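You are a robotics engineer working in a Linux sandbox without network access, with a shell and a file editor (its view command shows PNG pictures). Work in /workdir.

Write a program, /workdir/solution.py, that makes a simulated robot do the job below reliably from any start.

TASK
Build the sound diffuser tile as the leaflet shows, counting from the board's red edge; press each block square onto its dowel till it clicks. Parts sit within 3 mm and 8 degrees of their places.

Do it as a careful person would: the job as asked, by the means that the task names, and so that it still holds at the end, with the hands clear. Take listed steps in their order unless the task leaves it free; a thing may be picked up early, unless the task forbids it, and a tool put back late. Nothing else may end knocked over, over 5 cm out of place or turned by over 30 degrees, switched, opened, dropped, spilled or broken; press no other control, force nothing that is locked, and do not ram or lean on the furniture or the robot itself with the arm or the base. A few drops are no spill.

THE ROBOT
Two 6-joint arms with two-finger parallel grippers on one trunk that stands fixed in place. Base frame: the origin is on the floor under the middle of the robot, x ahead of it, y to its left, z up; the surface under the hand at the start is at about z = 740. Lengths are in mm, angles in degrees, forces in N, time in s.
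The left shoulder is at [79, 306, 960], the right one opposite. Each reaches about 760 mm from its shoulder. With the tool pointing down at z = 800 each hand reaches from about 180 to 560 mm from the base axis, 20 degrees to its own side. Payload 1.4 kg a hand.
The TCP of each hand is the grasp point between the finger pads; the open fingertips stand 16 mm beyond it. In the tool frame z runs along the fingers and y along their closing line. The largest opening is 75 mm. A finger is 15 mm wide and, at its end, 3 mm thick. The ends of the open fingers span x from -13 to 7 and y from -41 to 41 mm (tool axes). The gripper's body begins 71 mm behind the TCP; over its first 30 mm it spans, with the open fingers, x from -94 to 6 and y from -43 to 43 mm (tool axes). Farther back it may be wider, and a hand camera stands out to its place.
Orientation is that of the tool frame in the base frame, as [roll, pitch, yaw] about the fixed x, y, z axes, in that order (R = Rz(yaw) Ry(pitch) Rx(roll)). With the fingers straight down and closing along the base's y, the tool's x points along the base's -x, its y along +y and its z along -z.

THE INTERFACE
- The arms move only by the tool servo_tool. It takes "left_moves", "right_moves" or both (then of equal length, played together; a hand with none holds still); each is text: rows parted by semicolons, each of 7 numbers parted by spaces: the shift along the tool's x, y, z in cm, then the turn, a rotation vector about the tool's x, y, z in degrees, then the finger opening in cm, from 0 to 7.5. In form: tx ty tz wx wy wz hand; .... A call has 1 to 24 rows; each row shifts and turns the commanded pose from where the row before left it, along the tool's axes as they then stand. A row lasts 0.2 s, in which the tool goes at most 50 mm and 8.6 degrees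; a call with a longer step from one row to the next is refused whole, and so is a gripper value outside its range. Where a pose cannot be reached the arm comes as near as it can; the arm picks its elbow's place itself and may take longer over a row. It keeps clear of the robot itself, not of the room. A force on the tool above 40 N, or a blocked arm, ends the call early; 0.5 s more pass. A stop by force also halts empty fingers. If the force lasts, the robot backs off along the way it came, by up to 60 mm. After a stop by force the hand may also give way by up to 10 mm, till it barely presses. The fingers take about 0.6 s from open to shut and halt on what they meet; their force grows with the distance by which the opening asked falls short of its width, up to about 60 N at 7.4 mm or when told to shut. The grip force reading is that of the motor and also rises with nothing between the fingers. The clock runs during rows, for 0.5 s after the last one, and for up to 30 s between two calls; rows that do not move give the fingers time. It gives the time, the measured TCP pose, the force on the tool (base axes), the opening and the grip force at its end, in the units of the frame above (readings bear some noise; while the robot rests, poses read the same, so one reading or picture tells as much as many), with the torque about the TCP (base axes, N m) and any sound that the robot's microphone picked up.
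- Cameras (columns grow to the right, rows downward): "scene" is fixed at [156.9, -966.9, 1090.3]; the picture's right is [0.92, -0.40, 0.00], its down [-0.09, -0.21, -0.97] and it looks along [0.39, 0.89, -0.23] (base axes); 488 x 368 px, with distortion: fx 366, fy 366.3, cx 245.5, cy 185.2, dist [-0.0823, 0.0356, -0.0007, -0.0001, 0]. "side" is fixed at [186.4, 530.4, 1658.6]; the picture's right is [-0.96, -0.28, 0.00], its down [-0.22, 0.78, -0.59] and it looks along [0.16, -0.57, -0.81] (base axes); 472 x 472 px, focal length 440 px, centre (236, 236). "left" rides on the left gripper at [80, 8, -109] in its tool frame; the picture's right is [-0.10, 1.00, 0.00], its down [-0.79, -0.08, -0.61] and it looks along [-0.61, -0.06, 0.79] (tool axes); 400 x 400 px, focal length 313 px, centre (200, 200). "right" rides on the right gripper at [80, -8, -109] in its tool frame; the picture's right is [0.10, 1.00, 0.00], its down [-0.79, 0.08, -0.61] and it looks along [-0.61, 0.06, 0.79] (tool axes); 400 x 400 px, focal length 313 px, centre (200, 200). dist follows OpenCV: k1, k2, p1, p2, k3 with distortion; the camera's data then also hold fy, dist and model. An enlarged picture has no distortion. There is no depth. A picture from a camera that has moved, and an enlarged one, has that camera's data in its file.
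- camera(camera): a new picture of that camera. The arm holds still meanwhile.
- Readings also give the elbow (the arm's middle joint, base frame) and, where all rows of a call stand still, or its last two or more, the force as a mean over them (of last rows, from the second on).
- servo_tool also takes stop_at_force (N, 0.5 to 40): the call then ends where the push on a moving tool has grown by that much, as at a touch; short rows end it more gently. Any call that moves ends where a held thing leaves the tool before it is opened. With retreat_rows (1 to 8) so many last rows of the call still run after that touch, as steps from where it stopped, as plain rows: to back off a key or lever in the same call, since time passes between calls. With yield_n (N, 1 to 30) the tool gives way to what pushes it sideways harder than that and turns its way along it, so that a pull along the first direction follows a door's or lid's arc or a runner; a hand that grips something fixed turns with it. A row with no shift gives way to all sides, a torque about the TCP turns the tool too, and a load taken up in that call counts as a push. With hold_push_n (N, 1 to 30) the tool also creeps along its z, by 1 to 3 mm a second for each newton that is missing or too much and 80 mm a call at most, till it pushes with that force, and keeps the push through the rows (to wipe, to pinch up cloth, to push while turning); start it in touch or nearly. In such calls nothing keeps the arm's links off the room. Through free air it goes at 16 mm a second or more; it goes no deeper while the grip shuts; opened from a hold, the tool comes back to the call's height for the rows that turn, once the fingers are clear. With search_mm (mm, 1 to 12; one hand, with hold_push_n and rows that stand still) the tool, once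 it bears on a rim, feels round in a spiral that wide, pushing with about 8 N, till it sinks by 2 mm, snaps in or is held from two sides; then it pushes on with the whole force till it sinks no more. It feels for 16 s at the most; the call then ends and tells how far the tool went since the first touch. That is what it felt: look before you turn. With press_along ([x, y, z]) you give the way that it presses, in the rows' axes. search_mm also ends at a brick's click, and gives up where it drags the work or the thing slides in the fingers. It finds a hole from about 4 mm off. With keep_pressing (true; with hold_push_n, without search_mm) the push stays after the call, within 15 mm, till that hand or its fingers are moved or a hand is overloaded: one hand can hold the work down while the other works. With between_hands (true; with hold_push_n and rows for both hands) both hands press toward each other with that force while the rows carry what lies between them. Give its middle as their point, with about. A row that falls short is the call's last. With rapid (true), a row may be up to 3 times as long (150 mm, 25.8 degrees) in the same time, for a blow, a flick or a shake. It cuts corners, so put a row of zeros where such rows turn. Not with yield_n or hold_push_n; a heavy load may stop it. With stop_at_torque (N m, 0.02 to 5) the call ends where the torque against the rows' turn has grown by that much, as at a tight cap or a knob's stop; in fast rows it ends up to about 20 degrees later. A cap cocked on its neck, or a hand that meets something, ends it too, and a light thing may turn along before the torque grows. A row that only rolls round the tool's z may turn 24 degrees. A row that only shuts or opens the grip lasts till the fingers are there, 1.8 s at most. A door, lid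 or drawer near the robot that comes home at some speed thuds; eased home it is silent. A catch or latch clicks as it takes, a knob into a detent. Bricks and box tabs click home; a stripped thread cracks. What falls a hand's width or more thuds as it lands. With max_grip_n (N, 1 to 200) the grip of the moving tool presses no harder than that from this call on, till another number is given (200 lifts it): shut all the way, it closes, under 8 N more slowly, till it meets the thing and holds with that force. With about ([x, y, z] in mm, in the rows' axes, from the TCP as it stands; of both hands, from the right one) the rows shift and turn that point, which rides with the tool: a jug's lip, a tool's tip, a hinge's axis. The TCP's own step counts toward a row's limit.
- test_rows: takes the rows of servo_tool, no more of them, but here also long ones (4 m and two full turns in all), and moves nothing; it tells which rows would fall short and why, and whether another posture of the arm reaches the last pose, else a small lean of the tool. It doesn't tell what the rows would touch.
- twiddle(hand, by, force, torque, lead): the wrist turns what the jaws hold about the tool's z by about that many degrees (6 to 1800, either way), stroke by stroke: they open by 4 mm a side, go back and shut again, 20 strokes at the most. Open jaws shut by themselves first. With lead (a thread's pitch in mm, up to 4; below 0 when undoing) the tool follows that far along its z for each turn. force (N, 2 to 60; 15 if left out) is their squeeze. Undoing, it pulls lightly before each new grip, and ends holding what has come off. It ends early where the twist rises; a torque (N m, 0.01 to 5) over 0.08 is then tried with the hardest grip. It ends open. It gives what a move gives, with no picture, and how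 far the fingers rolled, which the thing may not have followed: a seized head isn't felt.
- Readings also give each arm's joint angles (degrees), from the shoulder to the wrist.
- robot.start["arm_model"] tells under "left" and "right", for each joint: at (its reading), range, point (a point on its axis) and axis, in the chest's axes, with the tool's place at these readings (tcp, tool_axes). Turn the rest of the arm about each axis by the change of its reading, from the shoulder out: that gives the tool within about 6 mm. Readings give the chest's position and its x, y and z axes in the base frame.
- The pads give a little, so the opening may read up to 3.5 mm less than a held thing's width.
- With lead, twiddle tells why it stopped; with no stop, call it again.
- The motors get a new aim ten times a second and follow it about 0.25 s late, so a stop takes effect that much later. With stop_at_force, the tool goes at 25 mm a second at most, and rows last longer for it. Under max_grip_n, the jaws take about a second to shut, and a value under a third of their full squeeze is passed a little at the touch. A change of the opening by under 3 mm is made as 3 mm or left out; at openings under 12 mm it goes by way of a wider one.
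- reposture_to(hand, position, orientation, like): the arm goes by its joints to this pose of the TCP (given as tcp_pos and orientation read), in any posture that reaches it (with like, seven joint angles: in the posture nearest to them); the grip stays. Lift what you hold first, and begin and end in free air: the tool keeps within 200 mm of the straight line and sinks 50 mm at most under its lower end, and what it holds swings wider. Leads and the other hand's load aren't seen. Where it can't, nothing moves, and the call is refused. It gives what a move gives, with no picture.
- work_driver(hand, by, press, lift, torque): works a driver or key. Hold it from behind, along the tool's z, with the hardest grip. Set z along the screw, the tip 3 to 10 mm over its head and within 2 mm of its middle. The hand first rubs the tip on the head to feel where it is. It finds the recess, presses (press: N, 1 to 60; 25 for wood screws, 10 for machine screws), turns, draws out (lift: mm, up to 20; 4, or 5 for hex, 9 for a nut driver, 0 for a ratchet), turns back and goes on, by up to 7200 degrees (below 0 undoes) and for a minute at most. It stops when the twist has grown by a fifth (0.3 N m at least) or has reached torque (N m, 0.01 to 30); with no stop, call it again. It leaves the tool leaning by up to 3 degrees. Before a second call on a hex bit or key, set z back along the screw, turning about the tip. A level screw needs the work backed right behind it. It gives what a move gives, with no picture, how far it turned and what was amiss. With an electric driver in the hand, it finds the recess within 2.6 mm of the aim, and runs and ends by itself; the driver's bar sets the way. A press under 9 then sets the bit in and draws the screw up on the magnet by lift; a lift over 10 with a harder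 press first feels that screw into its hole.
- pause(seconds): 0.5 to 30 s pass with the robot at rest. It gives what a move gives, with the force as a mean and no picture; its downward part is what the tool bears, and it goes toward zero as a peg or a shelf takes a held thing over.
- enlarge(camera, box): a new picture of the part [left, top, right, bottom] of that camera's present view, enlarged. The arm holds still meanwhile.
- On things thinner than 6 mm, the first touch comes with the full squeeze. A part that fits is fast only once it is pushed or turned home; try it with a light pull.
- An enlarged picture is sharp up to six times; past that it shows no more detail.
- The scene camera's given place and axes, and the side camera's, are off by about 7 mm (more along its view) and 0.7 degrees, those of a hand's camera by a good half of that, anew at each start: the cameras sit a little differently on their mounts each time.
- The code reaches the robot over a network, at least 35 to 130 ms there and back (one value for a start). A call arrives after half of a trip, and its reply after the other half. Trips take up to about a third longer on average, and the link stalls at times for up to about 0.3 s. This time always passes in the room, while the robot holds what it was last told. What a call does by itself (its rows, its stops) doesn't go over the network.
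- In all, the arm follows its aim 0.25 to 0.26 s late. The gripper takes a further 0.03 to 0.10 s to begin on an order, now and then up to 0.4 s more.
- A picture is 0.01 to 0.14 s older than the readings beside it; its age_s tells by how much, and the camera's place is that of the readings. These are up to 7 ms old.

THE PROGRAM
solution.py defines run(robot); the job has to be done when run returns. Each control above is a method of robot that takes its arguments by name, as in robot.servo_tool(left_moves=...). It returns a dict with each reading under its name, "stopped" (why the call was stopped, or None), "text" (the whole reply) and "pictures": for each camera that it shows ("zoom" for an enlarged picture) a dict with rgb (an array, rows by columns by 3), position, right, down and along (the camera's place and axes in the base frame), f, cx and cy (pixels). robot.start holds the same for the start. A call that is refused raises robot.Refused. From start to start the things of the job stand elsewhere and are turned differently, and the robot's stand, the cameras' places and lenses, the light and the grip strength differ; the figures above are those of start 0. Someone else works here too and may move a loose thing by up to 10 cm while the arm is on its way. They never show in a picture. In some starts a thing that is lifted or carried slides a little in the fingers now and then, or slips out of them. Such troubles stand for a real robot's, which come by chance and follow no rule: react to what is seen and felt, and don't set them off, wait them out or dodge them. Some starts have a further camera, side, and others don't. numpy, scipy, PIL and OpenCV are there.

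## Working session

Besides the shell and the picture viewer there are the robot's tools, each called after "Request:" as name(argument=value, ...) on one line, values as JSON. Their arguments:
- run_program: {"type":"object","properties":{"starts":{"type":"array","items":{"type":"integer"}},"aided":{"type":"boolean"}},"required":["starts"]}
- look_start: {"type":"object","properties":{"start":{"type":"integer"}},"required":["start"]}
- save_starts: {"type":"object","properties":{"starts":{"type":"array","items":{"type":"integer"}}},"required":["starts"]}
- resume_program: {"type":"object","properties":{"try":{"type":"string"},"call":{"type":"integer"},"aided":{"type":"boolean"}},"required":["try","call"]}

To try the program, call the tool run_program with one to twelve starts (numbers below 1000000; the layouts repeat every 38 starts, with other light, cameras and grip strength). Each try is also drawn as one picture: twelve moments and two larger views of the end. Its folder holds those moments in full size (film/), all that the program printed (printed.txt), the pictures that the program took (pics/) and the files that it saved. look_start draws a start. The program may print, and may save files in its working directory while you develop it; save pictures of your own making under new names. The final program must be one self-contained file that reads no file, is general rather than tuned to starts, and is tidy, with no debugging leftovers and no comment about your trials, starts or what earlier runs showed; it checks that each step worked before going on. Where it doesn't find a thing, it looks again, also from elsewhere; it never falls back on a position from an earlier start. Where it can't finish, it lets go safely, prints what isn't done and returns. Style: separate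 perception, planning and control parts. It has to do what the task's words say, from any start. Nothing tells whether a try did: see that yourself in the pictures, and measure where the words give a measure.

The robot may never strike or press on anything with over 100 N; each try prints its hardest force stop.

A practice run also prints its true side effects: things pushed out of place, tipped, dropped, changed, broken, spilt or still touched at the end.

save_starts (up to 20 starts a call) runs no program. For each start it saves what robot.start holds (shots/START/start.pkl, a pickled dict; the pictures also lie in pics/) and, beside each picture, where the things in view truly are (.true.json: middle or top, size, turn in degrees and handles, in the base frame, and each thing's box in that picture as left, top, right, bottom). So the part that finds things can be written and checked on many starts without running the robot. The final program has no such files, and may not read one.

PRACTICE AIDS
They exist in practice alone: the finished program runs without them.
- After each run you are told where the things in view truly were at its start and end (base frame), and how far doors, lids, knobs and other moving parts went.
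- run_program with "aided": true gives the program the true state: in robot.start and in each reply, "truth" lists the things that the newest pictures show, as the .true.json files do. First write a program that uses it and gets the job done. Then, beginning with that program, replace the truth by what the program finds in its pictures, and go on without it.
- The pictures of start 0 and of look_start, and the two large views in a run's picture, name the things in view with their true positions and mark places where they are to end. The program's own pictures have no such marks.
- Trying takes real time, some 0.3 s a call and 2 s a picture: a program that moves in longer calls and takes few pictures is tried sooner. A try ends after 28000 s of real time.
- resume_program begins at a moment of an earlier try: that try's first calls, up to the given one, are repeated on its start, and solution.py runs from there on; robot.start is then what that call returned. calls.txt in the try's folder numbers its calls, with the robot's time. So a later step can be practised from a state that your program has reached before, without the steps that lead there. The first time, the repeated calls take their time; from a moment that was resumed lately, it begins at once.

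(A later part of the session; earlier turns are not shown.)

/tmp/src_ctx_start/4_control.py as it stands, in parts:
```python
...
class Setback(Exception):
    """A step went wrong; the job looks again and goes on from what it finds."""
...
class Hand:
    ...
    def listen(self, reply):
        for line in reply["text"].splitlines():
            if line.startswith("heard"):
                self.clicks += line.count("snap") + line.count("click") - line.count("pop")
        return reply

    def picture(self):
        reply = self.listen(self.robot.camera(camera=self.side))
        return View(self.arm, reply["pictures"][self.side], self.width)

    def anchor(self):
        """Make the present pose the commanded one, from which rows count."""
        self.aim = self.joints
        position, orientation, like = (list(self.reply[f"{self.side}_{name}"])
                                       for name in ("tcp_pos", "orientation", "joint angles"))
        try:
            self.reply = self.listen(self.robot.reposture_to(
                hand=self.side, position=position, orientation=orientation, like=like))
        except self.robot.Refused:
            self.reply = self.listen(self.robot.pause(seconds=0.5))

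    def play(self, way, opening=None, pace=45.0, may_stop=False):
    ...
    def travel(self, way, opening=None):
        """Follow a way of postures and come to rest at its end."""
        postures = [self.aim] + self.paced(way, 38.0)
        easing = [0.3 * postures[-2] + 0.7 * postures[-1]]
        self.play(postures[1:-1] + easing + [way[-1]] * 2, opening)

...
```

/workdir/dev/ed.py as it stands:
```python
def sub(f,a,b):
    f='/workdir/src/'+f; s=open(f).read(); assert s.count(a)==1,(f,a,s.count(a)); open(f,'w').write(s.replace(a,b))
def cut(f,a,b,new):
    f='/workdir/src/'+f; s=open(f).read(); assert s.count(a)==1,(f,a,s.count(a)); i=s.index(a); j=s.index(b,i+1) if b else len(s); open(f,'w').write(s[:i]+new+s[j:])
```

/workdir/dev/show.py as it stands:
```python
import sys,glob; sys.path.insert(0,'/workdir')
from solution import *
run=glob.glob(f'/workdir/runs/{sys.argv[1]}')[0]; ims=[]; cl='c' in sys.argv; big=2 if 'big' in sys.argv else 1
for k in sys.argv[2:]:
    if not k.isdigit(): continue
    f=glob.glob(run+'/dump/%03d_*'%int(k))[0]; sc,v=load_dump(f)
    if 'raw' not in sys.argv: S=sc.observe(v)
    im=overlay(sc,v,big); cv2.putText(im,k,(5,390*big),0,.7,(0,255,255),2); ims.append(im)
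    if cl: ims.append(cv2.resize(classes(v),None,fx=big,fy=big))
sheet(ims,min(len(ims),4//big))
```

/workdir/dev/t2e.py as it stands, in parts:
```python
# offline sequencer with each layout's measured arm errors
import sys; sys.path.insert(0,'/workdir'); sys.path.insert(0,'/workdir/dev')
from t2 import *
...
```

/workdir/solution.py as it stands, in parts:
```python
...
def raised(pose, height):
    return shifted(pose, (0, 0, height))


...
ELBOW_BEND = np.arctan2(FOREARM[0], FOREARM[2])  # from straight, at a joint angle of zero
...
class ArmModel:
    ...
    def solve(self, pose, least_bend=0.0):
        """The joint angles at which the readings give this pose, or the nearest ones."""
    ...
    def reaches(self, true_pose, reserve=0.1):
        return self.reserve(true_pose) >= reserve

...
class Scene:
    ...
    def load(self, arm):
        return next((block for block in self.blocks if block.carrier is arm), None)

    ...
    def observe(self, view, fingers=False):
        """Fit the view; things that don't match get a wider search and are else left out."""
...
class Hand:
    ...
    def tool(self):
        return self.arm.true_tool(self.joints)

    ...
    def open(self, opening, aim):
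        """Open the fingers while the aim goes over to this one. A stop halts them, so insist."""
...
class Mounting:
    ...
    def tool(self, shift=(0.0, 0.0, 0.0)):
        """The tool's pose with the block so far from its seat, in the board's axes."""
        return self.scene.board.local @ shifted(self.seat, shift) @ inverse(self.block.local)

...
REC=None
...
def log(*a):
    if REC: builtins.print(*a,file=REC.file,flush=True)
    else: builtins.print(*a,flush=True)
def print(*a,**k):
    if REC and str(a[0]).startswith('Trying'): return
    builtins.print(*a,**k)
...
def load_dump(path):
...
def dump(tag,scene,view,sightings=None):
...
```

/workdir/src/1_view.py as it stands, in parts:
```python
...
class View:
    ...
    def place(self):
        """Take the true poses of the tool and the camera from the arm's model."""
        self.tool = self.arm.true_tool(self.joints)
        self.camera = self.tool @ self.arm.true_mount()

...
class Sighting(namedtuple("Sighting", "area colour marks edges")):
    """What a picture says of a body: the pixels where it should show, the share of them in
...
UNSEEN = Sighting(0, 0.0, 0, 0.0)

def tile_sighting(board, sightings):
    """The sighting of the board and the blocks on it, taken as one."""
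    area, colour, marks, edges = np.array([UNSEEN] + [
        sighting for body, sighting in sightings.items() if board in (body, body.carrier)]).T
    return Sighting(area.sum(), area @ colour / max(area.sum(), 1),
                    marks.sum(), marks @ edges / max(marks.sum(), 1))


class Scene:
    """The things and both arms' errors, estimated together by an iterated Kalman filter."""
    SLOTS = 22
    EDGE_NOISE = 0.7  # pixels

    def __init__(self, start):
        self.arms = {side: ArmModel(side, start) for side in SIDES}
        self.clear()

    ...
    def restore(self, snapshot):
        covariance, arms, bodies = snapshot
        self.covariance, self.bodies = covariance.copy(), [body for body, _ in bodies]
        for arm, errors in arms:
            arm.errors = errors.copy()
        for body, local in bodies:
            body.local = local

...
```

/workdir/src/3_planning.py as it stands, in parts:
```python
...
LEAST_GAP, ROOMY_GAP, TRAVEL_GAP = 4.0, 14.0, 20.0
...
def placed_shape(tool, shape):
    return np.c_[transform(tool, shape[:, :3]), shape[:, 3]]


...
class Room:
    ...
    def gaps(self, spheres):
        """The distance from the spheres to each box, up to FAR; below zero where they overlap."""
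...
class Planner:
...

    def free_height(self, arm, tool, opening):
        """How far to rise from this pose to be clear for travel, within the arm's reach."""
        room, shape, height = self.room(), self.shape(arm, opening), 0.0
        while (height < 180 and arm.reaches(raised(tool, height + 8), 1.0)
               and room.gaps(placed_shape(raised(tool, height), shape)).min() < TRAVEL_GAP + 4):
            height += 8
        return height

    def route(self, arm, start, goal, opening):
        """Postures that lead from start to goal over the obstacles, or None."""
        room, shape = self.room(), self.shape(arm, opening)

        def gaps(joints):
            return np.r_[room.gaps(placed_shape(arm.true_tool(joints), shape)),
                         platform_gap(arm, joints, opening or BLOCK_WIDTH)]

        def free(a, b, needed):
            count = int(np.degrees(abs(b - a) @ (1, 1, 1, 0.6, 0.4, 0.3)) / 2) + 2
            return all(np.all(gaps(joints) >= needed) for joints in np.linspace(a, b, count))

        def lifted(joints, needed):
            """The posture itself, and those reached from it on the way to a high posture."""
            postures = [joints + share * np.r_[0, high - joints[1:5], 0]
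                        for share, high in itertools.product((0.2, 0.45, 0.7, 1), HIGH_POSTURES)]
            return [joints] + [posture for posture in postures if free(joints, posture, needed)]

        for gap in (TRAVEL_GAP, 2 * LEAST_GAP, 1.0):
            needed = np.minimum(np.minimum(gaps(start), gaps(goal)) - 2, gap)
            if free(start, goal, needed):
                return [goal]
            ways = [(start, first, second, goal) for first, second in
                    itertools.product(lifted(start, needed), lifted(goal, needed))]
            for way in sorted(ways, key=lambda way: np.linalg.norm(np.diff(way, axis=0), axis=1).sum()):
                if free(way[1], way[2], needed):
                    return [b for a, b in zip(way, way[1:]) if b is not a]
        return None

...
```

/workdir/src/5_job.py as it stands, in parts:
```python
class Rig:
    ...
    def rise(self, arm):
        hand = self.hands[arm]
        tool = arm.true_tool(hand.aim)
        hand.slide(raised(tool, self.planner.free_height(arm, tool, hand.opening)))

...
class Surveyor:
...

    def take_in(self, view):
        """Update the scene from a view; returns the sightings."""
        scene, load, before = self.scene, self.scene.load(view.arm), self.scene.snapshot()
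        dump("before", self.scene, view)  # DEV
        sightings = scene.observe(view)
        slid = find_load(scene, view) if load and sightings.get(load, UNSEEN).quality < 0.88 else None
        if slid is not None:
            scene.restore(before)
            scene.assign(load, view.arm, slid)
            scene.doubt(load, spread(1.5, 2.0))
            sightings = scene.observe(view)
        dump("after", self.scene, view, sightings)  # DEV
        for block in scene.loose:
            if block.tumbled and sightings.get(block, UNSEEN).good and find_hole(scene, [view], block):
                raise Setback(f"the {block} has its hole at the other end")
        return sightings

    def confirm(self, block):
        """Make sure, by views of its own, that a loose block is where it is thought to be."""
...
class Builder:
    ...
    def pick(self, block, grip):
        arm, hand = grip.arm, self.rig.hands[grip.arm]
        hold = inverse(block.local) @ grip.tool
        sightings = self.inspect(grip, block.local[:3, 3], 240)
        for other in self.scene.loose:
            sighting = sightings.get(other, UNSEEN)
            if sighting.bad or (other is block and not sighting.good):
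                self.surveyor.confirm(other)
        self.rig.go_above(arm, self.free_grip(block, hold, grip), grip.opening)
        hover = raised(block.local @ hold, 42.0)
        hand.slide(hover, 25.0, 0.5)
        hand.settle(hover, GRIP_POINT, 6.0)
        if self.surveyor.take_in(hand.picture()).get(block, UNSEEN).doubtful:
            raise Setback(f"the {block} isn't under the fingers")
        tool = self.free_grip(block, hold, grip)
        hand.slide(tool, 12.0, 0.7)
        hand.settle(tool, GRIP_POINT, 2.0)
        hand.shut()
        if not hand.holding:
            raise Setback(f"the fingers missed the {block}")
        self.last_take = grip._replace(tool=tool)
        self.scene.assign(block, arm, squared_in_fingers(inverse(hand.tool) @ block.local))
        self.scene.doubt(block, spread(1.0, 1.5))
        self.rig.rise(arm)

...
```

```bash
cd /workdir; cat dev/j.py; python3 dev/j.py 032_start17 right 33 41; python3 dev/show.py 032_start17 raw 35 36 37 38; sed -n '96,110p' runs/032_start17/calls.txt | tr '\n' ';'
```

```text
# per picture: joint offsets implied by the board's true place
import sys,glob; sys.path.insert(0,'/workdir')
import solution as S
from solution import *
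S.log=lambda *a:0
run,side=sys.argv[1:3]; k0,k1=map(int,sys.argv[3:5])
fs=sorted(glob.glob('/workdir/runs/%s/dump/*'%run)); ref,_=load_dump([f for f in fs if 'survey' in f][-1])
print({k:(np.degrees(a.errors[:6]),a.errors[6:9],np.degrees(a.errors[9:12]),a.errors[12:15],np.degrees(a.errors[15:18])) for k,a in ref.arms.items()})
for f in fs:
    k=int(f.split('/')[-1][:3])
    if not k0<=k<=k1: continue
    sc,v=load_dump(f)
    if v.arm.side!=side: continue
    for b in list(sc.bodies):
        if b.carrier is None and b is not sc.board: sc.remove(b)
    v.arm.errors=ref.arms[side].errors.copy(); v.arm.errors[18:]=0; sc.board.local=ref.board.local
    sc.covariance*=0; i=sc._index(v.arm)[:6]; sc.covariance[i,i]=np.radians(4)**2
    e0=v.arm.errors.copy(); v.place(); T0=v.tool
    ok=match_board(sc,v)
    d=v.arm.errors-e0
    if ok: print(k,'q',np.degrees(v.joints),'d',np.degrees(d[:6]+d[18:]),'tool',(v.tool-T0)[:3,3],'age',v.picture.get('age_s'))
    else: print(k,'q',np.degrees(v.joints))
{'left': (array([ 0. ,  0.6,  0.7,  1.3,  0.3, -2.8]), array([ 7.8, -1.5,  1.4]), array([-0.1, -0.9,  0. ]), array([2.9, 1. , 2.7]), array([-0.3,  0.3,  0. ])), 'right': (array([ 0.1, -0.2,  0.4, 10.3,  2.7,  1.6]), array([44.5, -6.9, -7.2]), array([-0.4,  0.1,  0. ]), array([ 0.9, -3.6,  0.9]), array([-0.1,  0.3,  0. ]))}
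33 q [ 62.9  12.9  21.1 -72.1   1.    5.2]
34 q [ 63.6  38.5   2.3 -79.7   0.2   4.5]
35 q [ 58.4  36.9 -17.4 -46.8 -25.5 -54.4] d [ 0.1 -0.1  0.2 -0.3  0.2  0.3] tool [-1.   0.6 -0.2] age 0.074
36 q [ 48.2  51.9 -40.2 -42.1 -23.2 -44.4]
37 q [ 58.   37.  -18.  -46.6 -26.3 -54.4]
38 q [ 59.8  34.  -16.  -44.8 -26.7 -56.5] d [ 0.1  0.2 -0.1 -0.  -0.1 -0. ] tool [ 0.   0.4 -0.9] age 0.079
39 q [ 41.1  53.5 -35.9 -48.2  18.8  44.7] d [-0.1 -2.1  4.5 -2.6  0.1  0. ] tool [-3.9 -4.3 -2.3] age 0.078
40 q [ 41.5  55.8 -33.8 -52.6  18.3  44.6] d [ 0.  -1.3  2.8 -1.3 -0.4  0.1] tool [-3.2 -4.3 -1.6] age 0.074
41 q [ 41.4  57.  -31.1 -56.   18.6  44.7] d [ 0.1 -1.4  2.9 -1.5 -0.6 -0. ] tool [-3.3 -4.1 -1.4] age 0.064
96 208.6 s servo_tool;97 211.7 s servo_tool;98 211.8 s camera;99 213.6 s servo_tool;100 213.7 s camera;101 214.9 s servo_tool;102 215.7 s servo_tool;103 217.3 s servo_tool;104 217.4 s camera;105 220.0 s servo_tool;106 220.0 s camera;107 223.5 s servo_tool;108 223.6 s camera;109 227.7 s servo_tool;110 227.9 s camera;
```

View /workdir/view/a.png

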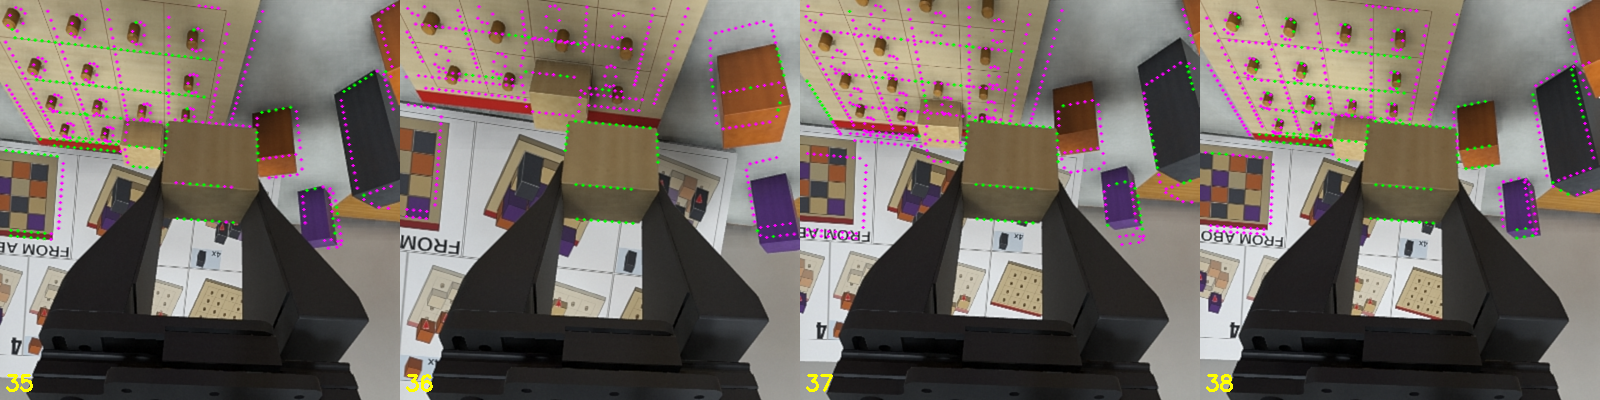

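```bash
cd /workdir; cat > dev/o.py <<'E'
# physical elbow and the tool's correction by each picture
import sys,glob; sys.path.insert(0,'/workdir')
import solution as S
from solution import *
S.log=lambda *a:0
run,side=sys.argv[1:3]; lim=float(sys.argv[3])
for f in sorted(glob.glob('/workdir/runs/%s/dump/*before*'%run)):
    d=pickle.load(open(f,'rb'))
    if d['side']!=side: continue
    sc,v=load_dump(f); a=v.arm; q=np.degrees(a.solve(v.tool)); T0=v.tool.copy()
    if q[2]>lim: continue
    b=np.radians(q[2])+ELBOW_BEND; reach=np.sqrt(264**2+252.2**2+2*264*252.2*np.cos(b))
    T=[t for t in v.truth if 'board' in t['name']]; G=np.array(T[0]['centre'][:2])-sc.board.local[:2,3] if T else None
    s=sc.observe(v); m=sum(x.marks for x in s.values()); e=sum(x.marks*x.edges for x in s.values())/max(m,1)
    print(f[-14:-11],'read',np.degrees(v.joints),'true',q[1:4],'reach %.0f'%reach,'G',G,'corr',(v.tool-T0)[:3,3],'%.2f'%e)
E
python3 dev/o.py 032_start17 right -25; python3 dev/o.py 030_start17 right -45
```

```text
036 read [ 48.2  51.9 -40.2 -42.1 -23.2 -44.4] true [ 63.  -58.8 -25.3] reach 510 G [-1.4 -1. ] corr [-0.  -0.6 -0.6] 0.26
039 read [ 41.1  53.5 -35.9 -48.2  18.8  44.7] true [ 68.5 -62.4 -24.6] reach 512 G [-1.8 -1.4] corr [-1.9 -1.3 -1.3] 0.85
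040 read [ 41.5  55.8 -33.8 -52.6  18.3  44.6] true [ 69.4 -57.5 -29.8] reach 509 G [-2.6 -3.3] corr [0.7 0.2 0.4] 0.89
041 read [ 41.4  57.  -31.1 -56.   18.6  44.7] true [ 69.3 -52.7 -34.3] reach 505 G [-3.1 -4.4] corr [0.1 0.4 0.1] 0.91
051 read [ 35.5  38.5 -22.1 -34.   -6.8 -34.9] true [ 48.2 -36.7 -18.7] reach 486 G [-0.9 -2.2] corr [-0.8  0.6 -0.6] 0.94
061 read [ 19.8  38.8 -24.2 -32.6  18.3  69. ] true [ 51.9 -45.2 -13.3] reach 497 G [-0.2 -0.9] corr [-1.9  0.4 -1.4] 0.87
062 read [ 24.6  42.9 -28.1 -40.8  28.6  60.7] true [ 57.3 -52.  -18.6] reach 505 G [-0.8 -1.2] corr [ 0.7 -0.8 -0.4] 0.89
063 read [ 25.2  48.5 -16.3 -58.1  29.   61.1] true [ 59.8 -35.1 -37.7] reach 483 G [-1.9 -3.7] corr [ 1.  -0.2  0.9] 0.83
092 read [ 29.8  39.2 -34.5 -18.9   3.6  59.5] true [ 53.7 -58.1   1.5] reach 510 G [-0.6 -2.2] corr [ 0.4 -0.3 -0.2] 0.92
093 read [ 32.6  42.8 -35.7 -26.3  11.2  56.7] true [ 58.4 -61.9  -3.9] reach 512 G [-1.1 -1.6] corr [ 0.1 -0.3 -0.3] 0.88
094 read [ 32.8  42.7 -28.7 -32.4  12.1  56.7] true [ 55.  -48.5 -13.1] reach 501 G [-1.7 -3.9] corr [0.5 1.1 0. ] 0.90
095 read [ 32.7  44.2 -27.  -35.9  11.8  56.9] true [ 56.2 -46.4 -16.9] reach 499 G [-2.3 -3.6] corr [ 0.3 -0.1  0.1] 0.92
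096 read [ 32.8  44.4 -22.2 -41.1  12.   56.8] true [ 55.3 -39.5 -23. ] reach 490 G [-2.4 -4. ] corr [-0.2  0.3 -0.3] 0.94
108 read [ 39.4  37.7 -29.3 -47.2 -22.3 -34.3] true [ 47.3 -43.3 -33.2] reach 495 G [-1.5 -0.7] corr [-1.   1.3 -1.3] 0.97
109 read [ 39.6  38.4 -24.8 -51.9 -23.3 -34.3] true [ 47.3 -37.5 -38.5] reach 487 G [-2.3 -1.5] corr [ 0.1 -0.7  0.1] 0.98
110 read [ 39.4  39.5 -21.7 -56.2 -23.  -34. ] true [ 48.2 -34.1 -42.8] reach 482 G [-1.6 -1.8] corr [ 0.1 -0.1 -0.3] 0.97
111 read [ 39.3  39.5 -15.5 -62.4 -22.9 -34. ] true [ 47.6 -26.8 -49.5] reach 469 G [-1.5 -1.6] corr [ 0.  -0.1 -0.2] 0.99
132 read [ 53.4  43.2 -40.4 -26.8 -20.  -51.4] true [ 51.2 -52.3 -13.6] reach 505 G [-1.4 -0.9] corr [-1.3 -0.6 -2.4] 0.93
133 read [ 53.6  42.8 -29.5 -37.4 -20.3 -51.6] true [ 49.5 -38.5 -25.4] reach 488 G [-2.7 -0.8] corr [1.4 0.4 1.1] 0.96
134 read [ 53.4  43.8 -22.2 -45.3 -19.9 -51.5] true [ 49.9 -30.5 -33.8] reach 476 G [-1.5 -0.9] corr [ 0.2 -0.   0.2] 0.93
034 read [ 46.5  60.3 -56.1 -31.8 -17.7 -44.4] true [ 61.  -54.6 -23.3] reach 507 G [23.8  3.9] corr [-1.1 -1.5 -1.5] 0.92
035 read [ 46.9  61.4 -46.3 -43.1 -18.1 -44.6] true [ 62.8 -46.  -33.7] reach 498 G [21.   0.7] corr [1.3 2.5 1.8] 0.86
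050 read [ 29.8  52.6 -48.1 -20.3   4.6  59.8] true [ 55.3 -50.6  -9.7] reach 503 G [24.3  4.1] corr [-0.2 -0.  -0.3] 0.18
056 read [ 30.8  55.9 -51.8 -23.8  10.9  57.7] true [ 58.6 -54.2 -13.2] reach 507 G [23.   5.1] corr [-0.6  0.6 -0.1] 0.22
059 read [ 30.5  55.  -55.9 -25.1  10.8  57.9] true [ 57.8 -58.3 -14. ] reach 510 G [24.3  4.1] corr [0.4 0.4 0.3] 0.22
062 read [ 30.1  55.6 -51.8 -24.3  11.2  57.9] true [ 58.2 -54.4 -13.7] reach 507 G [19.6  4.2] corr [-0.7 -0.2 -0.7] 0.21
065 read [ 30.1  55.5 -54.3 -25.2  11.   58. ] true [ 58.4 -56.6 -14.2] reach 509 G [20.5  5.4] corr [0.4 0.3 0.7] 0.17
076 read [ 32.   52.5 -48.2 -29.1 -10.5 -31.5] true [ 54.4 -49.2 -19.6] reach 502 G [24.1  4.4] corr [-0.4  0.3 -0.3] 0.17
079 read [ 31.7  51.3 -46.8 -29.7 -10.8 -31. ] true [ 53.2 -47.8 -20.3] reach 500 G [24.3  4.5] corr [ 1.  -0.5  0.3] 0.18
082 read [ 31.7  50.9 -46.6 -29.9 -10.9 -31.3] true [ 52.8 -47.7 -20.4] reach 500 G [24.3  4.5] corr [ 0.9 -0.4  0.3] 0.22
085 read [ 31.7  51.6 -47.2 -30.2 -10.7 -31.1] true [ 53.6 -48.3 -20.7] reach 501 G [24.4  4.5] corr [ 0.  -0.5 -0.4] 0.22
096 read [ 31.9  52.2 -47.5 -29.1 -10.5 -31.7] true [ 54.2 -48.7 -19.5] reach 501 G [24.9  4.1] corr [-0.2  0.2 -0.4] 0.20
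099 read [ 31.6  51.8 -46.8 -29.7 -10.7 -31.4] true [ 53.8 -48.  -20.1] reach 501 G [24.6  4.4] corr [ 0.1 -0.6 -0.4] 0.18
102 read [ 31.8  50.6 -46.  -30.1 -11.  -31.6] true [ 52.5 -47.1 -20.5] reach 500 G [24.6  4.5] corr [ 1.3 -0.3  0.3] 0.19
105 read [ 31.7  50.7 -45.1 -30.5 -10.9 -31.5] true [ 52.7 -46.3 -20.9] reach 499 G [24.7  4.5] corr [ 0.1 -0.5 -0.5] 0.21
117 read [ 32.   51.7 -46.7 -29.3 -10.6 -31.3] true [ 53.7 -47.9 -19.6] reach 501 G [25.4  4.7] corr [-0.2  0.3 -0.4] 0.20
120 read [ 31.7  50.7 -46.4 -29.8 -10.8 -31.6] true [ 52.6 -47.7 -20.2] reach 500 G [24.6  4.6] corr [ 1.2 -0.6  0.2] 0.20
```

```bash
cd /workdir; cat > /tmp/e.py <<'E'
import sys; sys.path.insert(0,'/workdir/dev')
from ed import *
cut('1_view.py','def tile_sighting','class Scene','''def pooled(sightings):
    """Several sightings, taken as one."""
    area, colour, marks, edges = np.array([UNSEEN, *sightings]).T
    return Sighting(area.sum(), area @ colour / max(area.sum(), 1),
                    marks.sum(), marks @ edges / max(marks.sum(), 1))


def tile_sighting(board, sightings):
    """The sighting of the board together with the blocks on it."""
    return pooled(sighting for body, sighting in sightings.items() if board in (body, body.carrier))


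''')
cut('3_planning.py','    def free_height','    def route','''    def free_height(self, arm, tool, opening):
        """How far to rise from this pose to be clear for travel. Only to clear known things does
        the arm go to the end of its reach."""
        shape, height = self.shape(arm, opening), 0.0
        for room, reserve in ((self.room(without=("unknown",)), 1.0), (self.room(), 4.0)):
            while (height < 180 and arm.reaches(raised(tool, height + 8), reserve)
                   and room.gaps(placed_shape(raised(tool, height), shape)).min() < TRAVEL_GAP + 4):
                height += 8
        return height

''')
sub('4_control.py','''            self.reply = self.listen(self.robot.pause(seconds=0.5))
''','''            self.rest(0.5)

    def rest(self, seconds):
        self.reply = self.listen(self.robot.pause(seconds=seconds))
''')
sub('5_job.py','''    def take_in(self, view):
        """Update the scene from a view; returns the sightings."""
''','''    def take_in(self, view):
        """Update the scene from a view; returns the sightings. If little in it matches, the arm
        may not have come to rest yet, so a later picture takes its place."""
''')
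sub('5_job.py','''        sightings = scene.observe(view)
        slid =''','''        sightings = scene.observe(view)
        if pooled(sighting for body, sighting in sightings.items() if body is not load).doubtful:
            scene.restore(before)
            self.rig.hands[view.arm].rest(2.5)
            view = self.rig.hands[view.arm].picture()
            log("NOTE retake", REC.k, REC.n)  # DEV
            dump("before", self.scene, view)  # DEV
            sightings = scene.observe(view)
        slid =''')
sub('5_job.py','''.get(block, UNSEEN).doubtful:
            raise Setback(f"the {block} isn't under the fingers")''','''.get(block, UNSEEN).doubtful:
            self.rig.rise(arm)
            self.surveyor.confirm(block)
            raise Setback(f"the {block} isn't seen clearly under the fingers")''')
E
python3 /tmp/e.py; python3 dev/build.py final; python3 -c "import solution"; grep -n "DEV\|log(\|dump(\|REC" solution.py; wc solution.py; awk 'length>105' solution.py | wc -l
```

```text
399:        logs, light = np.log(smooth + 6) + 0.2 * (smooth / 255) ** 4, smooth.mean(axis=2)
  2479  13400 118302 solution.py
8
```

Request:
run_program(starts=[200,201,202,203,204,205,206,207,208,209])

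```text
start 200: the program ran to its end; ended at 1011 s after 543 calls; force stops 0; side effects: none; picture: runs/033_start200/film.png
truly, at the start (base frame, mm): dowel board middle [465.0, -40.0, 756.0], turned -90.0 degrees; purple block middle [405.0, 193.0, 780.0], turned 99.0 degrees; beige block middle [427.0, 255.0, 755.0], turned -25.0 degrees; grey block middle [458.0, -316.0, 792.0], turned -124.0 degrees; orange block middle [317.0, -300.0, 767.0], turned -40.0 degrees; beige block middle [522.0, -229.0, 755.0], turned 24.0 degrees; grey block middle [330.0, 263.0, 792.0], turned -136.0 degrees; orange block middle [338.0, 179.0, 767.0], turned -50.0 degrees; purple block middle [545.0, -303.0, 780.0], turned -144.0 degrees; orange block middle [314.0, -137.0, 767.0], turned -43.0 degrees; purple block middle [320.0, -3.0, 780.0], turned 25.0 degrees; beige block middle [387.0, -306.0, 755.0], turned -4.0 degrees; grey block middle [408.0, -226.0, 792.0], turned -6.0 degrees; orange block middle [346.0, -228.0, 767.0], turned -112.0 degrees; beige block middle [408.0, 123.0, 755.0], turned 18.0 degrees; grey block middle [533.0, 192.0, 792.0], turned 142.0 degrees
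truly, at the end (base frame, mm): dowel board middle [464.0, -41.0, 756.0], turned -90.0 degrees; purple block middle [524.0, 20.0, 800.0], turned 90.0 degrees; beige block middle [484.0, 19.0, 775.0], turned 180.0 degrees; grey block middle [525.0, -60.0, 813.0], turned -89.0 degrees; orange block middle [485.0, -61.0, 788.0], turned 91.0 degrees; beige block middle [524.0, -20.0, 775.0], turned 90.0 degrees; grey block middle [404.0, 19.0, 813.0], turned 90.0 degrees; orange block middle [444.0, 19.0, 788.0], turned 0.0 degrees; purple block middle [485.0, -101.0, 800.0], turned -180.0 degrees; orange block middle [525.0, -100.0, 788.0], turned 0.0 degrees; purple block middle [445.0, -61.0, 800.0], turned 0.0 degrees; beige block middle [445.0, -101.0, 775.0], turned 0.0 degrees; grey block middle [405.0, -101.0, 813.0], turned -90.0 degrees; orange block middle [404.0, -21.0, 788.0], turned 1.0 degrees; beige block middle [405.0, -61.0, 775.0], turned 0.0 degrees; grey block middle [484.0, -21.0, 813.0], turned 91.0 degrees
The tile is built: every block clicked onto its dowel.

start 201: the program ran to its end; ended at 990 s after 530 calls; force stops 0; side effects: none; picture: runs/033_start201/film.png
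truly, at the start (base frame, mm): dowel board middle [458.0, -140.0, 756.0], turned 78.0 degrees; purple block middle [520.0, 47.0, 780.0], turned -126.0 degrees; beige block middle [285.0, -137.0, 755.0], turned 178.0 degrees; grey block middle [632.0, -410.0, 792.0], turned 149.0 degrees; orange block middle [318.0, -365.0, 767.0], turned -76.0 degrees; beige block middle [392.0, -402.0, 755.0], turned 5.0 degrees; grey block middle [372.0, 53.0, 792.0], turned 99.0 degrees; orange block middle [366.0, 141.0, 767.0], turned 112.0 degrees; purple block middle [449.0, -311.0, 780.0], turned -48.0 degrees; orange block middle [306.0, 29.0, 767.0], turned -115.0 degrees; purple block middle [434.0, 47.0, 780.0], turned -91.0 degrees; beige block middle [369.0, -297.0, 755.0], turned -91.0 degrees; grey block middle [466.0, -393.0, 792.0], turned -127.0 degrees; orange block middle [314.0, -466.0, 767.0], turned 7.0 degrees; beige block middle [701.0, 145.0, 755.0], turned -121.0 degrees; grey block middle [434.0, 106.0, 792.0], turned 76.0 degrees
truly, at the end (base frame, mm): dowel board middle [457.0, -140.0, 756.0], turned 78.0 degrees; purple block middle [451.0, -77.0, 800.0], turned -103.0 degrees; beige block middle [520.0, -134.0, 775.0], turned 167.0 degrees; grey block middle [403.0, -108.0, 813.0], turned 167.0 degrees; orange block middle [512.0, -173.0, 788.0], turned -12.0 degrees; beige block middle [425.0, -195.0, 775.0], turned 78.0 degrees; grey block middle [503.0, -212.0, 813.0], turned 167.0 degrees; orange block middle [464.0, -203.0, 788.0], turned 77.0 degrees; purple block middle [481.0, -125.0, 800.0], turned -13.0 degrees; orange block middle [412.0, -69.0, 788.0], turned 168.0 degrees; purple block middle [386.0, -186.0, 800.0], turned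 -13.0 degrees; beige block middle [490.0, -86.0, 775.0], turned -13.0 degrees; grey block middle [529.0, -94.0, 813.0], turned -102.0 degrees; orange block middle [442.0, -116.0, 788.0], turned 78.0 degrees; beige block middle [395.0, -147.0, 775.0], turned -103.0 degrees; grey block middle [434.0, -156.0, 813.0], turned 78.0 degrees
The tile is built: every block clicked onto its dowel.

start 202: the program ran to its end; ended at 922 s after 507 calls; force stops 0; side effects: none; picture: runs/033_start202/film.png
truly, at the start (base frame, mm): dowel board middle [465.0, -40.0, 756.0], turned -90.0 degrees; purple block middle [446.0, 240.0, 780.0], turned 126.0 degrees; beige block middle [385.0, 104.0, 755.0], turned 126.0 degrees; grey block middle [521.0, -205.0, 792.0], turned 143.0 degrees; orange block middle [418.0, -293.0, 767.0], turned 109.0 degrees; beige block middle [316.0, 36.0, 755.0], turned -75.0 degrees; grey block middle [474.0, 121.0, 792.0], turned -154.0 degrees; orange block middle [362.0, 214.0, 767.0], turned -166.0 degrees; purple block middle [588.0, -309.0, 780.0], turned 112.0 degrees; orange block middle [313.0, -29.0, 767.0], turned 87.0 degrees; purple block middle [310.0, 118.0, 780.0], turned 36.0 degrees; beige block middle [511.0, -277.0, 755.0], turned -2.0 degrees; grey block middle [347.0, -317.0, 792.0], turned -16.0 degrees; orange block middle [317.0, -213.0, 767.0], turned -34.0 degrees; beige block middle [396.0, -204.0, 755.0], turned -35.0 degrees; grey block middle [639.0, 234.0, 792.0], turned -14.0 degrees
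truly, at the end (base frame, mm): dowel board middle [465.0, -40.0, 756.0], turned -90.0 degrees; purple block middle [525.0, 20.0, 800.0], turned 90.0 degrees; beige block middle [445.0, -100.0, 775.0], turned 180.0 degrees; grey block middle [405.0, -100.0, 813.0], turned -180.0 degrees; orange block middle [485.0, -60.0, 788.0], turned -180.0 degrees; beige block middle [485.0, 20.0, 775.0], turned -90.0 degrees; grey block middle [405.0, 20.0, 813.0], turned -180.0 degrees; orange block middle [445.0, 20.0, 788.0], turned 180.0 degrees; purple block middle [445.0, -60.0, 800.0], turned 90.0 degrees; orange block middle [525.0, -100.0, 788.0], turned -180.0 degrees; purple block middle [485.0, -100.0, 800.0], turned -1.0 degrees; beige block middle [405.0, -60.0, 775.0], turned -90.0 degrees; grey block middle [525.0, -60.0, 813.0], turned -90.0 degrees; orange block middle [405.0, -20.0, 788.0], turned 0.0 degrees; beige block middle [525.0, -20.0, 775.0], turned -1.0 degrees; grey block middle [485.0, -20.0, 813.0], turned 1.0 degrees
Trying again: the right arm fell short of its aim.
The tile is built: every block clicked onto its dowel.

start 203: the program ran to its end; ended at 1003 s after 533 calls; force stops 0; side effects: none; picture: runs/033_start203/film.png
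truly, at the start (base frame, mm): dowel board middle [404.0, -48.0, 756.0], turned -94.0 degrees; purple block middle [283.0, 264.0, 780.0], turned -32.0 degrees; beige block middle [349.0, 190.0, 755.0], turned -14.0 degrees; grey block middle [253.0, -48.0, 792.0], turned -67.0 degrees; orange block middle [271.0, -340.0, 767.0], turned 20.0 degrees; beige block middle [448.0, -266.0, 755.0], turned 115.0 degrees; grey block middle [609.0, 248.0, 792.0], turned -76.0 degrees; orange block middle [268.0, 171.0, 767.0], turned -96.0 degrees; purple block middle [294.0, -209.0, 780.0], turned -140.0 degrees; orange block middle [243.0, 67.0, 767.0], turned 102.0 degrees; purple block middle [486.0, 152.0, 780.0], turned 124.0 degrees; beige block middle [486.0, -339.0, 755.0], turned -15.0 degrees; grey block middle [617.0, -264.0, 792.0], turned 106.0 degrees; orange block middle [333.0, -281.0, 767.0], turned -86.0 degrees; beige block middle [468.0, 248.0, 755.0], turned 14.0 degrees; grey block middle [337.0, 124.0, 792.0], turned 78.0 degrees
truly, at the end (base frame, mm): dowel board middle [404.0, -48.0, 756.0], turned -94.0 degrees; purple block middle [382.0, -67.0, 800.0], turned -94.0 degrees; beige block middle [343.0, -64.0, 775.0], turned 175.0 degrees; grey block middle [462.0, -72.0, 813.0], turned -4.0 degrees; orange block middle [422.0, -70.0, 788.0], turned 176.0 degrees; beige block middle [465.0, -32.0, 775.0], turned 176.0 degrees; grey block middle [348.0, 16.0, 813.0], turned -94.0 degrees; orange block middle [345.0, -24.0, 788.0], turned 85.0 degrees; purple block middle [419.0, -109.0, 800.0], turned 176.0 degrees; orange block middle [388.0, 13.0, 788.0], turned 175.0 degrees; purple block middle [468.0, 7.0, 800.0], turned -3.0 degrees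; beige block middle [428.0, 10.0, 775.0], turned -4.0 degrees; grey block middle [340.0, -104.0, 813.0], turned 175.0 degrees; orange block middle [459.0, -112.0, 788.0], turned 86.0 degrees; beige block middle [380.0, -107.0, 775.0], turned -94.0 degrees; grey block middle [425.0, -30.0, 813.0], turned 86.0 degrees
The tile is built: every block clicked onto its dowel.

start 204: the program ran to its end; ended at 1009 s after 540 calls; force stops 0; side effects: none; picture: runs/033_start204/film.png
truly, at the start (base frame, mm): dowel board middle [471.0, -123.0, 756.0], turned -94.0 degrees; purple block middle [506.0, 35.0, 780.0], turned 147.0 degrees; beige block middle [360.0, 33.0, 755.0], turned 65.0 degrees; grey block middle [464.0, -386.0, 792.0], turned 90.0 degrees; orange block middle [299.0, -367.0, 767.0], turned -135.0 degrees; beige block middle [542.0, -441.0, 755.0], turned 77.0 degrees; grey block middle [337.0, 166.0, 792.0], turned 45.0 degrees; orange block middle [321.0, -82.0, 767.0], turned -154.0 degrees; purple block middle [332.0, -453.0, 780.0], turned -68.0 degrees; orange block middle [307.0, -148.0, 767.0], turned 76.0 degrees; purple block middle [528.0, 106.0, 780.0], turned 104.0 degrees; beige block middle [317.0, -259.0, 755.0], turned -83.0 degrees; grey block middle [470.0, -306.0, 792.0], turned -1.0 degrees; orange block middle [526.0, -337.0, 767.0], turned -95.0 degrees; beige block middle [408.0, 127.0, 755.0], turned 21.0 degrees; grey block middle [669.0, 134.0, 792.0], turned 34.0 degrees
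truly, at the end (base frame, mm): dowel board middle [470.0, -124.0, 756.0], turned -94.0 degrees; purple block middle [535.0, -69.0, 800.0], turned 86.0 degrees; beige block middle [532.0, -109.0, 775.0], turned 85.0 degrees; grey block middle [529.0, -149.0, 813.0], turned 86.0 degrees; orange block middle [412.0, -99.0, 788.0], turned -95.0 degrees; beige block middle [495.0, -66.0, 775.0], turned -95.0 degrees; grey block middle [415.0, -60.0, 813.0], turned -5.0 degrees; orange block middle [455.0, -63.0, 788.0], turned 175.0 degrees; purple block middle [486.0, -185.0, 800.0], turned -5.0 degrees; orange block middle [526.0, -188.0, 788.0], turned 86.0 degrees; purple block middle [449.0, -142.0, 800.0], turned 175.0 degrees; beige block middle [446.0, -182.0, 775.0], turned -5.0 degrees; grey block middle [492.0, -106.0, 813.0], turned 85.0 degrees; orange block middle [489.0, -145.0, 788.0], turned -4.0 degrees; beige block middle [409.0, -139.0, 775.0], turned -5.0 degrees; grey block middle [406.0, -179.0, 813.0], turned 85.0 degrees
Trying again: the right arm fell short of its aim.
The tile is built: every block clicked onto its dowel.

start 205: the program ran to its end; ended at 1031 s after 551 calls; force stops 0; side effects: none; picture: runs/033_start205/film.png
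truly, at the start (base frame, mm): dowel board middle [465.0, -140.0, 756.0], turned -90.0 degrees; purple block middle [608.0, 127.0, 780.0], turned 16.0 degrees; beige block middle [355.0, 18.0, 755.0], turned 96.0 degrees; grey block middle [321.0, -158.0, 792.0], turned -17.0 degrees; orange block middle [405.0, -429.0, 767.0], turned 144.0 degrees; beige block middle [313.0, -278.0, 755.0], turned -1.0 degrees; grey block middle [525.0, 106.0, 792.0], turned -106.0 degrees; orange block middle [457.0, 129.0, 767.0], turned -31.0 degrees; purple block middle [355.0, -356.0, 780.0], turned -163.0 degrees; orange block middle [321.0, 85.0, 767.0], turned -61.0 degrees; purple block middle [317.0, 184.0, 780.0], turned 72.0 degrees; beige block middle [437.0, -322.0, 755.0], turned -112.0 degrees; grey block middle [634.0, -429.0, 792.0], turned 11.0 degrees; orange block middle [547.0, -389.0, 767.0], turned -167.0 degrees; beige block middle [528.0, 27.0, 755.0], turned -36.0 degrees; grey block middle [454.0, 37.0, 792.0], turned -151.0 degrees
truly, at the end (base frame, mm): dowel board middle [464.0, -141.0, 756.0], turned -90.0 degrees; purple block middle [444.0, -161.0, 800.0], turned -91.0 degrees; beige block middle [524.0, -121.0, 775.0], turned 90.0 degrees; grey block middle [524.0, -161.0, 813.0], turned 0.0 degrees; orange block middle [524.0, -201.0, 788.0], turned -90.0 degrees; beige block middle [444.0, -201.0, 775.0], turned 0.0 degrees; grey block middle [404.0, -81.0, 813.0], turned 0.0 degrees; orange block middle [404.0, -121.0, 788.0], turned -91.0 degrees; purple block middle [484.0, -201.0, 800.0], turned -90.0 degrees; orange block middle [484.0, -161.0, 788.0], turned 0.0 degrees; purple block middle [524.0, -81.0, 800.0], turned 90.0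 degrees; beige block middle [484.0, -81.0, 775.0], turned -90.0 degrees; grey block middle [404.0, -201.0, 813.0], turned 90.0 degrees; orange block middle [444.0, -81.0, 788.0], turned -90.0 degrees; beige block middle [404.0, -161.0, 775.0], turned 0.0 degrees; grey block middle [484.0, -121.0, 813.0], turned -91.0 degrees
The tile is built: every block clicked onto its dowel.

start 206: the program ran to its end; ended at 892 s after 484 calls; force stops 0; side effects: none; picture: runs/033_start206/film.png
truly, at the start (base frame, mm): dowel board middle [365.0, -25.0, 756.0], turned -91.0 degrees; purple block middle [356.0, 190.0, 780.0], turned -159.0 degrees; beige block middle [212.0, 53.0, 755.0], turned 27.0 degrees; grey block middle [440.0, -234.0, 792.0], turned 40.0 degrees; orange block middle [346.0, -191.0, 767.0], turned -157.0 degrees; beige block middle [276.0, -181.0, 755.0], turned 174.0 degrees; grey block middle [481.0, 245.0, 792.0], turned -23.0 degrees; orange block middle [239.0, 246.0, 767.0], turned 106.0 degrees; purple block middle [308.0, -346.0, 780.0], turned -10.0 degrees; orange block middle [451.0, 183.0, 767.0], turned 166.0 degrees; purple block middle [450.0, 120.0, 780.0], turned -95.0 degrees; beige block middle [224.0, -246.0, 755.0], turned 118.0 degrees; grey block middle [493.0, -337.0, 792.0], turned -24.0 degrees; orange block middle [322.0, -280.0, 767.0], turned -45.0 degrees; beige block middle [339.0, 125.0, 755.0], turned -76.0 degrees; grey block middle [375.0, 259.0, 792.0], turned 86.0 degrees
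truly, at the end (base frame, mm): dowel board middle [364.0, -24.0, 756.0], turned -91.0 degrees; purple block middle [344.0, -44.0, 800.0], turned -91.0 degrees; beige block middle [304.0, -43.0, 775.0], turned 89.0 degrees; grey block middle [385.0, -4.0, 813.0], turned 89.0 degrees; orange block middle [423.0, -85.0, 788.0], turned 179.0 degrees; beige block middle [385.0, 36.0, 775.0], turned -91.0 degrees; grey block middle [303.0, -83.0, 813.0], turned 178.0 degrees; orange block middle [345.0, 36.0, 788.0], turned 179.0 degrees; purple block middle [383.0, -84.0, 800.0], turned -1.0 degrees; orange block middle [305.0, -3.0, 788.0], turned 178.0 degrees; purple block middle [425.0, 35.0, 800.0], turned -180.0 degrees; beige block middle [343.0, -84.0, 775.0], turned 179.0 degrees; grey block middle [424.0, -45.0, 813.0], turned -91.0 degrees; orange block middle [384.0, -44.0, 788.0], turned -1.0 degrees; beige block middle [425.0, -5.0, 775.0], turned -92.0 degrees; grey block middle [305.0, 37.0, 813.0], turned 89.0 degrees
The tile is built: every block clicked onto its dowel.

start 207: the program ran to its end; ended at 985 s after 524 calls; force stops 0; side effects: none; picture: runs/033_start207/film.png
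truly, at the start (base frame, mm): dowel board middle [468.0, 11.0, 756.0], turned -88.0 degrees; purple block middle [314.0, 22.0, 780.0], turned 90.0 degrees; beige block middle [559.0, 277.0, 755.0], turned -57.0 degrees; grey block middle [485.0, -171.0, 792.0], turned -121.0 degrees; orange block middle [408.0, -169.0, 767.0], turned 124.0 degrees; beige block middle [385.0, -272.0, 755.0], turned 175.0 degrees; grey block middle [455.0, 231.0, 792.0], turned -119.0 degrees; orange block middle [509.0, 164.0, 767.0], turned 116.0 degrees; purple block middle [531.0, -320.0, 780.0], turned 170.0 degrees; orange block middle [385.0, 219.0, 767.0], turned 48.0 degrees; purple block middle [660.0, 281.0, 780.0], turned -47.0 degrees; beige block middle [319.0, -254.0, 755.0], turned -95.0 degrees; grey block middle [463.0, -237.0, 792.0], turned -114.0 degrees; orange block middle [315.0, -44.0, 767.0], turned 142.0 degrees; beige block middle [315.0, 129.0, 755.0], turned -20.0 degrees; grey block middle [347.0, 288.0, 792.0], turned 0.0 degrees
truly, at the end (base frame, mm): dowel board middle [467.0, 11.0, 756.0], turned -89.0 degrees; purple block middle [525.0, 72.0, 800.0], turned 91.0 degrees; beige block middle [526.0, 32.0, 775.0], turned 1.0 degrees; grey block middle [527.0, -8.0, 813.0], turned -89.0 degrees; orange block middle [528.0, -47.0, 788.0], turned -178.0 degrees; beige block middle [407.0, -10.0, 775.0], turned 1.0 degrees; grey block middle [486.0, 32.0, 813.0], turned 91.0 degrees; orange block middle [487.0, -8.0, 788.0], turned 91.0 degrees; purple block middle [488.0, -48.0, 800.0], turned -89.0 degrees; orange block middle [406.0, 30.0, 788.0], turned 90.0 degrees; purple block middle [447.0, -9.0, 800.0], turned 1.0 degrees; beige block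 middle [485.0, 72.0, 775.0], turned -179.0 degrees; grey block middle [405.0, 70.0, 813.0], turned -89.0 degrees; orange block middle [445.0, 71.0, 788.0], turned -89.0 degrees; beige block middle [448.0, -49.0, 775.0], turned 2.0 degrees; grey block middle [408.0, -50.0, 813.0], turned -180.0 degrees
The tile is built: every block clicked onto its dowel.

start 208: the program ran to its end; ended at 913 s after 502 calls; force stops 0; side effects: none; picture: runs/033_start208/film.png
truly, at the start (base frame, mm): dowel board middle [465.0, -140.0, 756.0], turned -90.0 degrees; purple block middle [346.0, 74.0, 780.0], turned -73.0 degrees; beige block middle [317.0, -1.0, 755.0], turned 122.0 degrees; grey block middle [547.0, -400.0, 792.0], turned 77.0 degrees; orange block middle [312.0, -213.0, 767.0], turned -18.0 degrees; beige block middle [522.0, -292.0, 755.0], turned -66.0 degrees; grey block middle [487.0, 34.0, 792.0], turned -170.0 degrees; orange block middle [440.0, 119.0, 767.0], turned -119.0 degrees; purple block middle [293.0, -290.0, 780.0], turned 86.0 degrees; orange block middle [408.0, 8.0, 767.0], turned -76.0 degrees; purple block middle [512.0, 138.0, 780.0], turned -61.0 degrees; beige block middle [338.0, -389.0, 755.0], turned 146.0 degrees; grey block middle [482.0, -419.0, 792.0], turned -13.0 degrees; orange block middle [419.0, -322.0, 767.0], turned 30.0 degrees; beige block middle [318.0, -101.0, 755.0], turned -31.0 degrees; grey block middle [584.0, 139.0, 792.0], turned -140.0 degrees
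truly, at the end (base frame, mm): dowel board middle [465.0, -140.0, 756.0], turned -90.0 degrees; purple block middle [525.0, -80.0, 800.0], turned -90.0 degrees; beige block middle [405.0, -160.0, 775.0], turned -91.0 degrees; grey block middle [485.0, -120.0, 813.0], turned 179.0 degrees; orange block middle [485.0, -160.0, 788.0], turned 0.0 degrees; beige block middle [485.0, -80.0, 775.0], turned 0.0 degrees; grey block middle [405.0, -200.0, 813.0], turned -90.0 degrees; orange block middle [405.0, -120.0, 788.0], turned -90.0 degrees; purple block middle [485.0, -200.0, 800.0], turned 90.0 degrees; orange block middle [445.0, -80.0, 788.0], turned 180.0 degrees; purple block middle [445.0, -160.0, 800.0], turned -1.0 degrees; beige block middle [445.0, -200.0, 775.0], turned 180.0 degrees; grey block middle [525.0, -160.0, 813.0], turned 0.0 degrees; orange block middle [525.0, -200.0, 788.0], turned 90.0 degrees; beige block middle [525.0, -120.0, 775.0], turned 0.0 degrees; grey block middle [405.0, -80.0, 813.0], turned -90.0 degrees
The tile is built: every block clicked onto its dowel.

start 209: the program ran to its end; ended at 1055 s after 552 calls; force stops 0; side effects: none; picture: runs/033_start209/film.png
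truly, at the start (base frame, mm): dowel board middle [515.0, -120.0, 756.0], turned -82.0 degrees; purple block middle [454.0, 116.0, 780.0], turned -62.0 degrees; beige block middle [359.0, 45.0, 755.0], turned 58.0 degrees; grey block middle [436.0, -292.0, 792.0], turned 100.0 degrees; orange block middle [364.0, -160.0, 767.0], turned 10.0 degrees; beige block middle [513.0, -272.0, 755.0], turned -85.0 degrees; grey block middle [530.0, 114.0, 792.0], turned -113.0 degrees; orange block middle [544.0, 44.0, 767.0], turned 106.0 degrees; purple block middle [610.0, -381.0, 780.0], turned -15.0 degrees; orange block middle [442.0, 182.0, 767.0], turned -68.0 degrees; purple block middle [360.0, 161.0, 780.0], turned 105.0 degrees; beige block middle [378.0, -355.0, 755.0], turned 23.0 degrees; grey block middle [590.0, -311.0, 792.0], turned -28.0 degrees; orange block middle [446.0, -355.0, 767.0], turned -154.0 degrees; beige block middle [601.0, 201.0, 755.0], turned -31.0 degrees; grey block middle [357.0, -44.0, 792.0], turned -109.0 degrees
truly, at the end (base frame, mm): dowel board middle [515.0, -120.0, 756.0], turned -82.0 degrees; purple block middle [566.0, -52.0, 800.0], turned -82.0 degrees; beige block middle [571.0, -92.0, 775.0], turned 7.0 degrees; grey block middle [464.0, -188.0, 813.0], turned -172.0 degrees; orange block middle [582.0, -171.0, 788.0], turned 8.0 degrees; beige block middle [503.0, -182.0, 775.0], turned -173.0 degrees; grey block middle [447.0, -69.0, 813.0], turned -82.0 degrees; orange block middle [487.0, -64.0, 788.0], turned -172.0 degrees; purple block middle [498.0, -143.0, 800.0], turned 8.0 degrees; orange block middle [452.0, -109.0, 788.0], turned -83.0 degrees; purple block middle [543.0, -177.0, 800.0], turned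 97.0 degrees; beige block middle [526.0, -58.0, 775.0], turned 98.0 degrees; grey block middle [577.0, -132.0, 813.0], turned -81.0 degrees; orange block middle [537.0, -137.0, 788.0], turned 8.0 degrees; beige block middle [458.0, -148.0, 775.0], turned 98.0 degrees; grey block middle [532.0, -98.0, 813.0], turned -83.0 degrees
The tile is built: every block clicked onto its dowel.
```

```bash
cd /workdir; cp solution.py dev/final_v1.py; rm -rf dev/src_v1; cp -r src dev/src_v1; ls runs/033_start201 runs/033_start201/film; ls runs/033_start201/pics | sed -n '20,60p' | tr '\n' ' '; ls view
```

```text
runs/033_start201:
calls.txt
film
film.png
pics
printed.txt
solution.py

runs/033_start201/film:
00_0s.png
01_29s.png
02_63s.png
03_121s.png
04_182s.png
05_228s.png
06_322s.png
07_399s.png
08_552s.png
09_691s.png
10_899s.png
11_990s.png
024_right.png 026_right.json 026_right.png 029_right.json 029_right.png 031_right.json 031_right.png 034_right.json 034_right.png 036_right.json 036_right.png 039_right.json 039_right.png 042_right.json 042_right.png 044_right.json 044_right.png 046_right.json 046_right.png 049_right.json 049_right.png 051_right.json 051_right.png 053_right.json 053_right.png 057_left.json 057_left.png 060_left.json 060_left.png 062_left.json 062_left.png 064_left.json 064_left.png 067_left.json 067_left.png 069_left.json 069_left.png 073_right.json 073_right.png 076_right.json 076_right.png a.png
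b.png
m_scene_0.png
m_scene_12.png
m_scene_24.png
m_side_0.png
m_side_12.png
m_side_24.png
```

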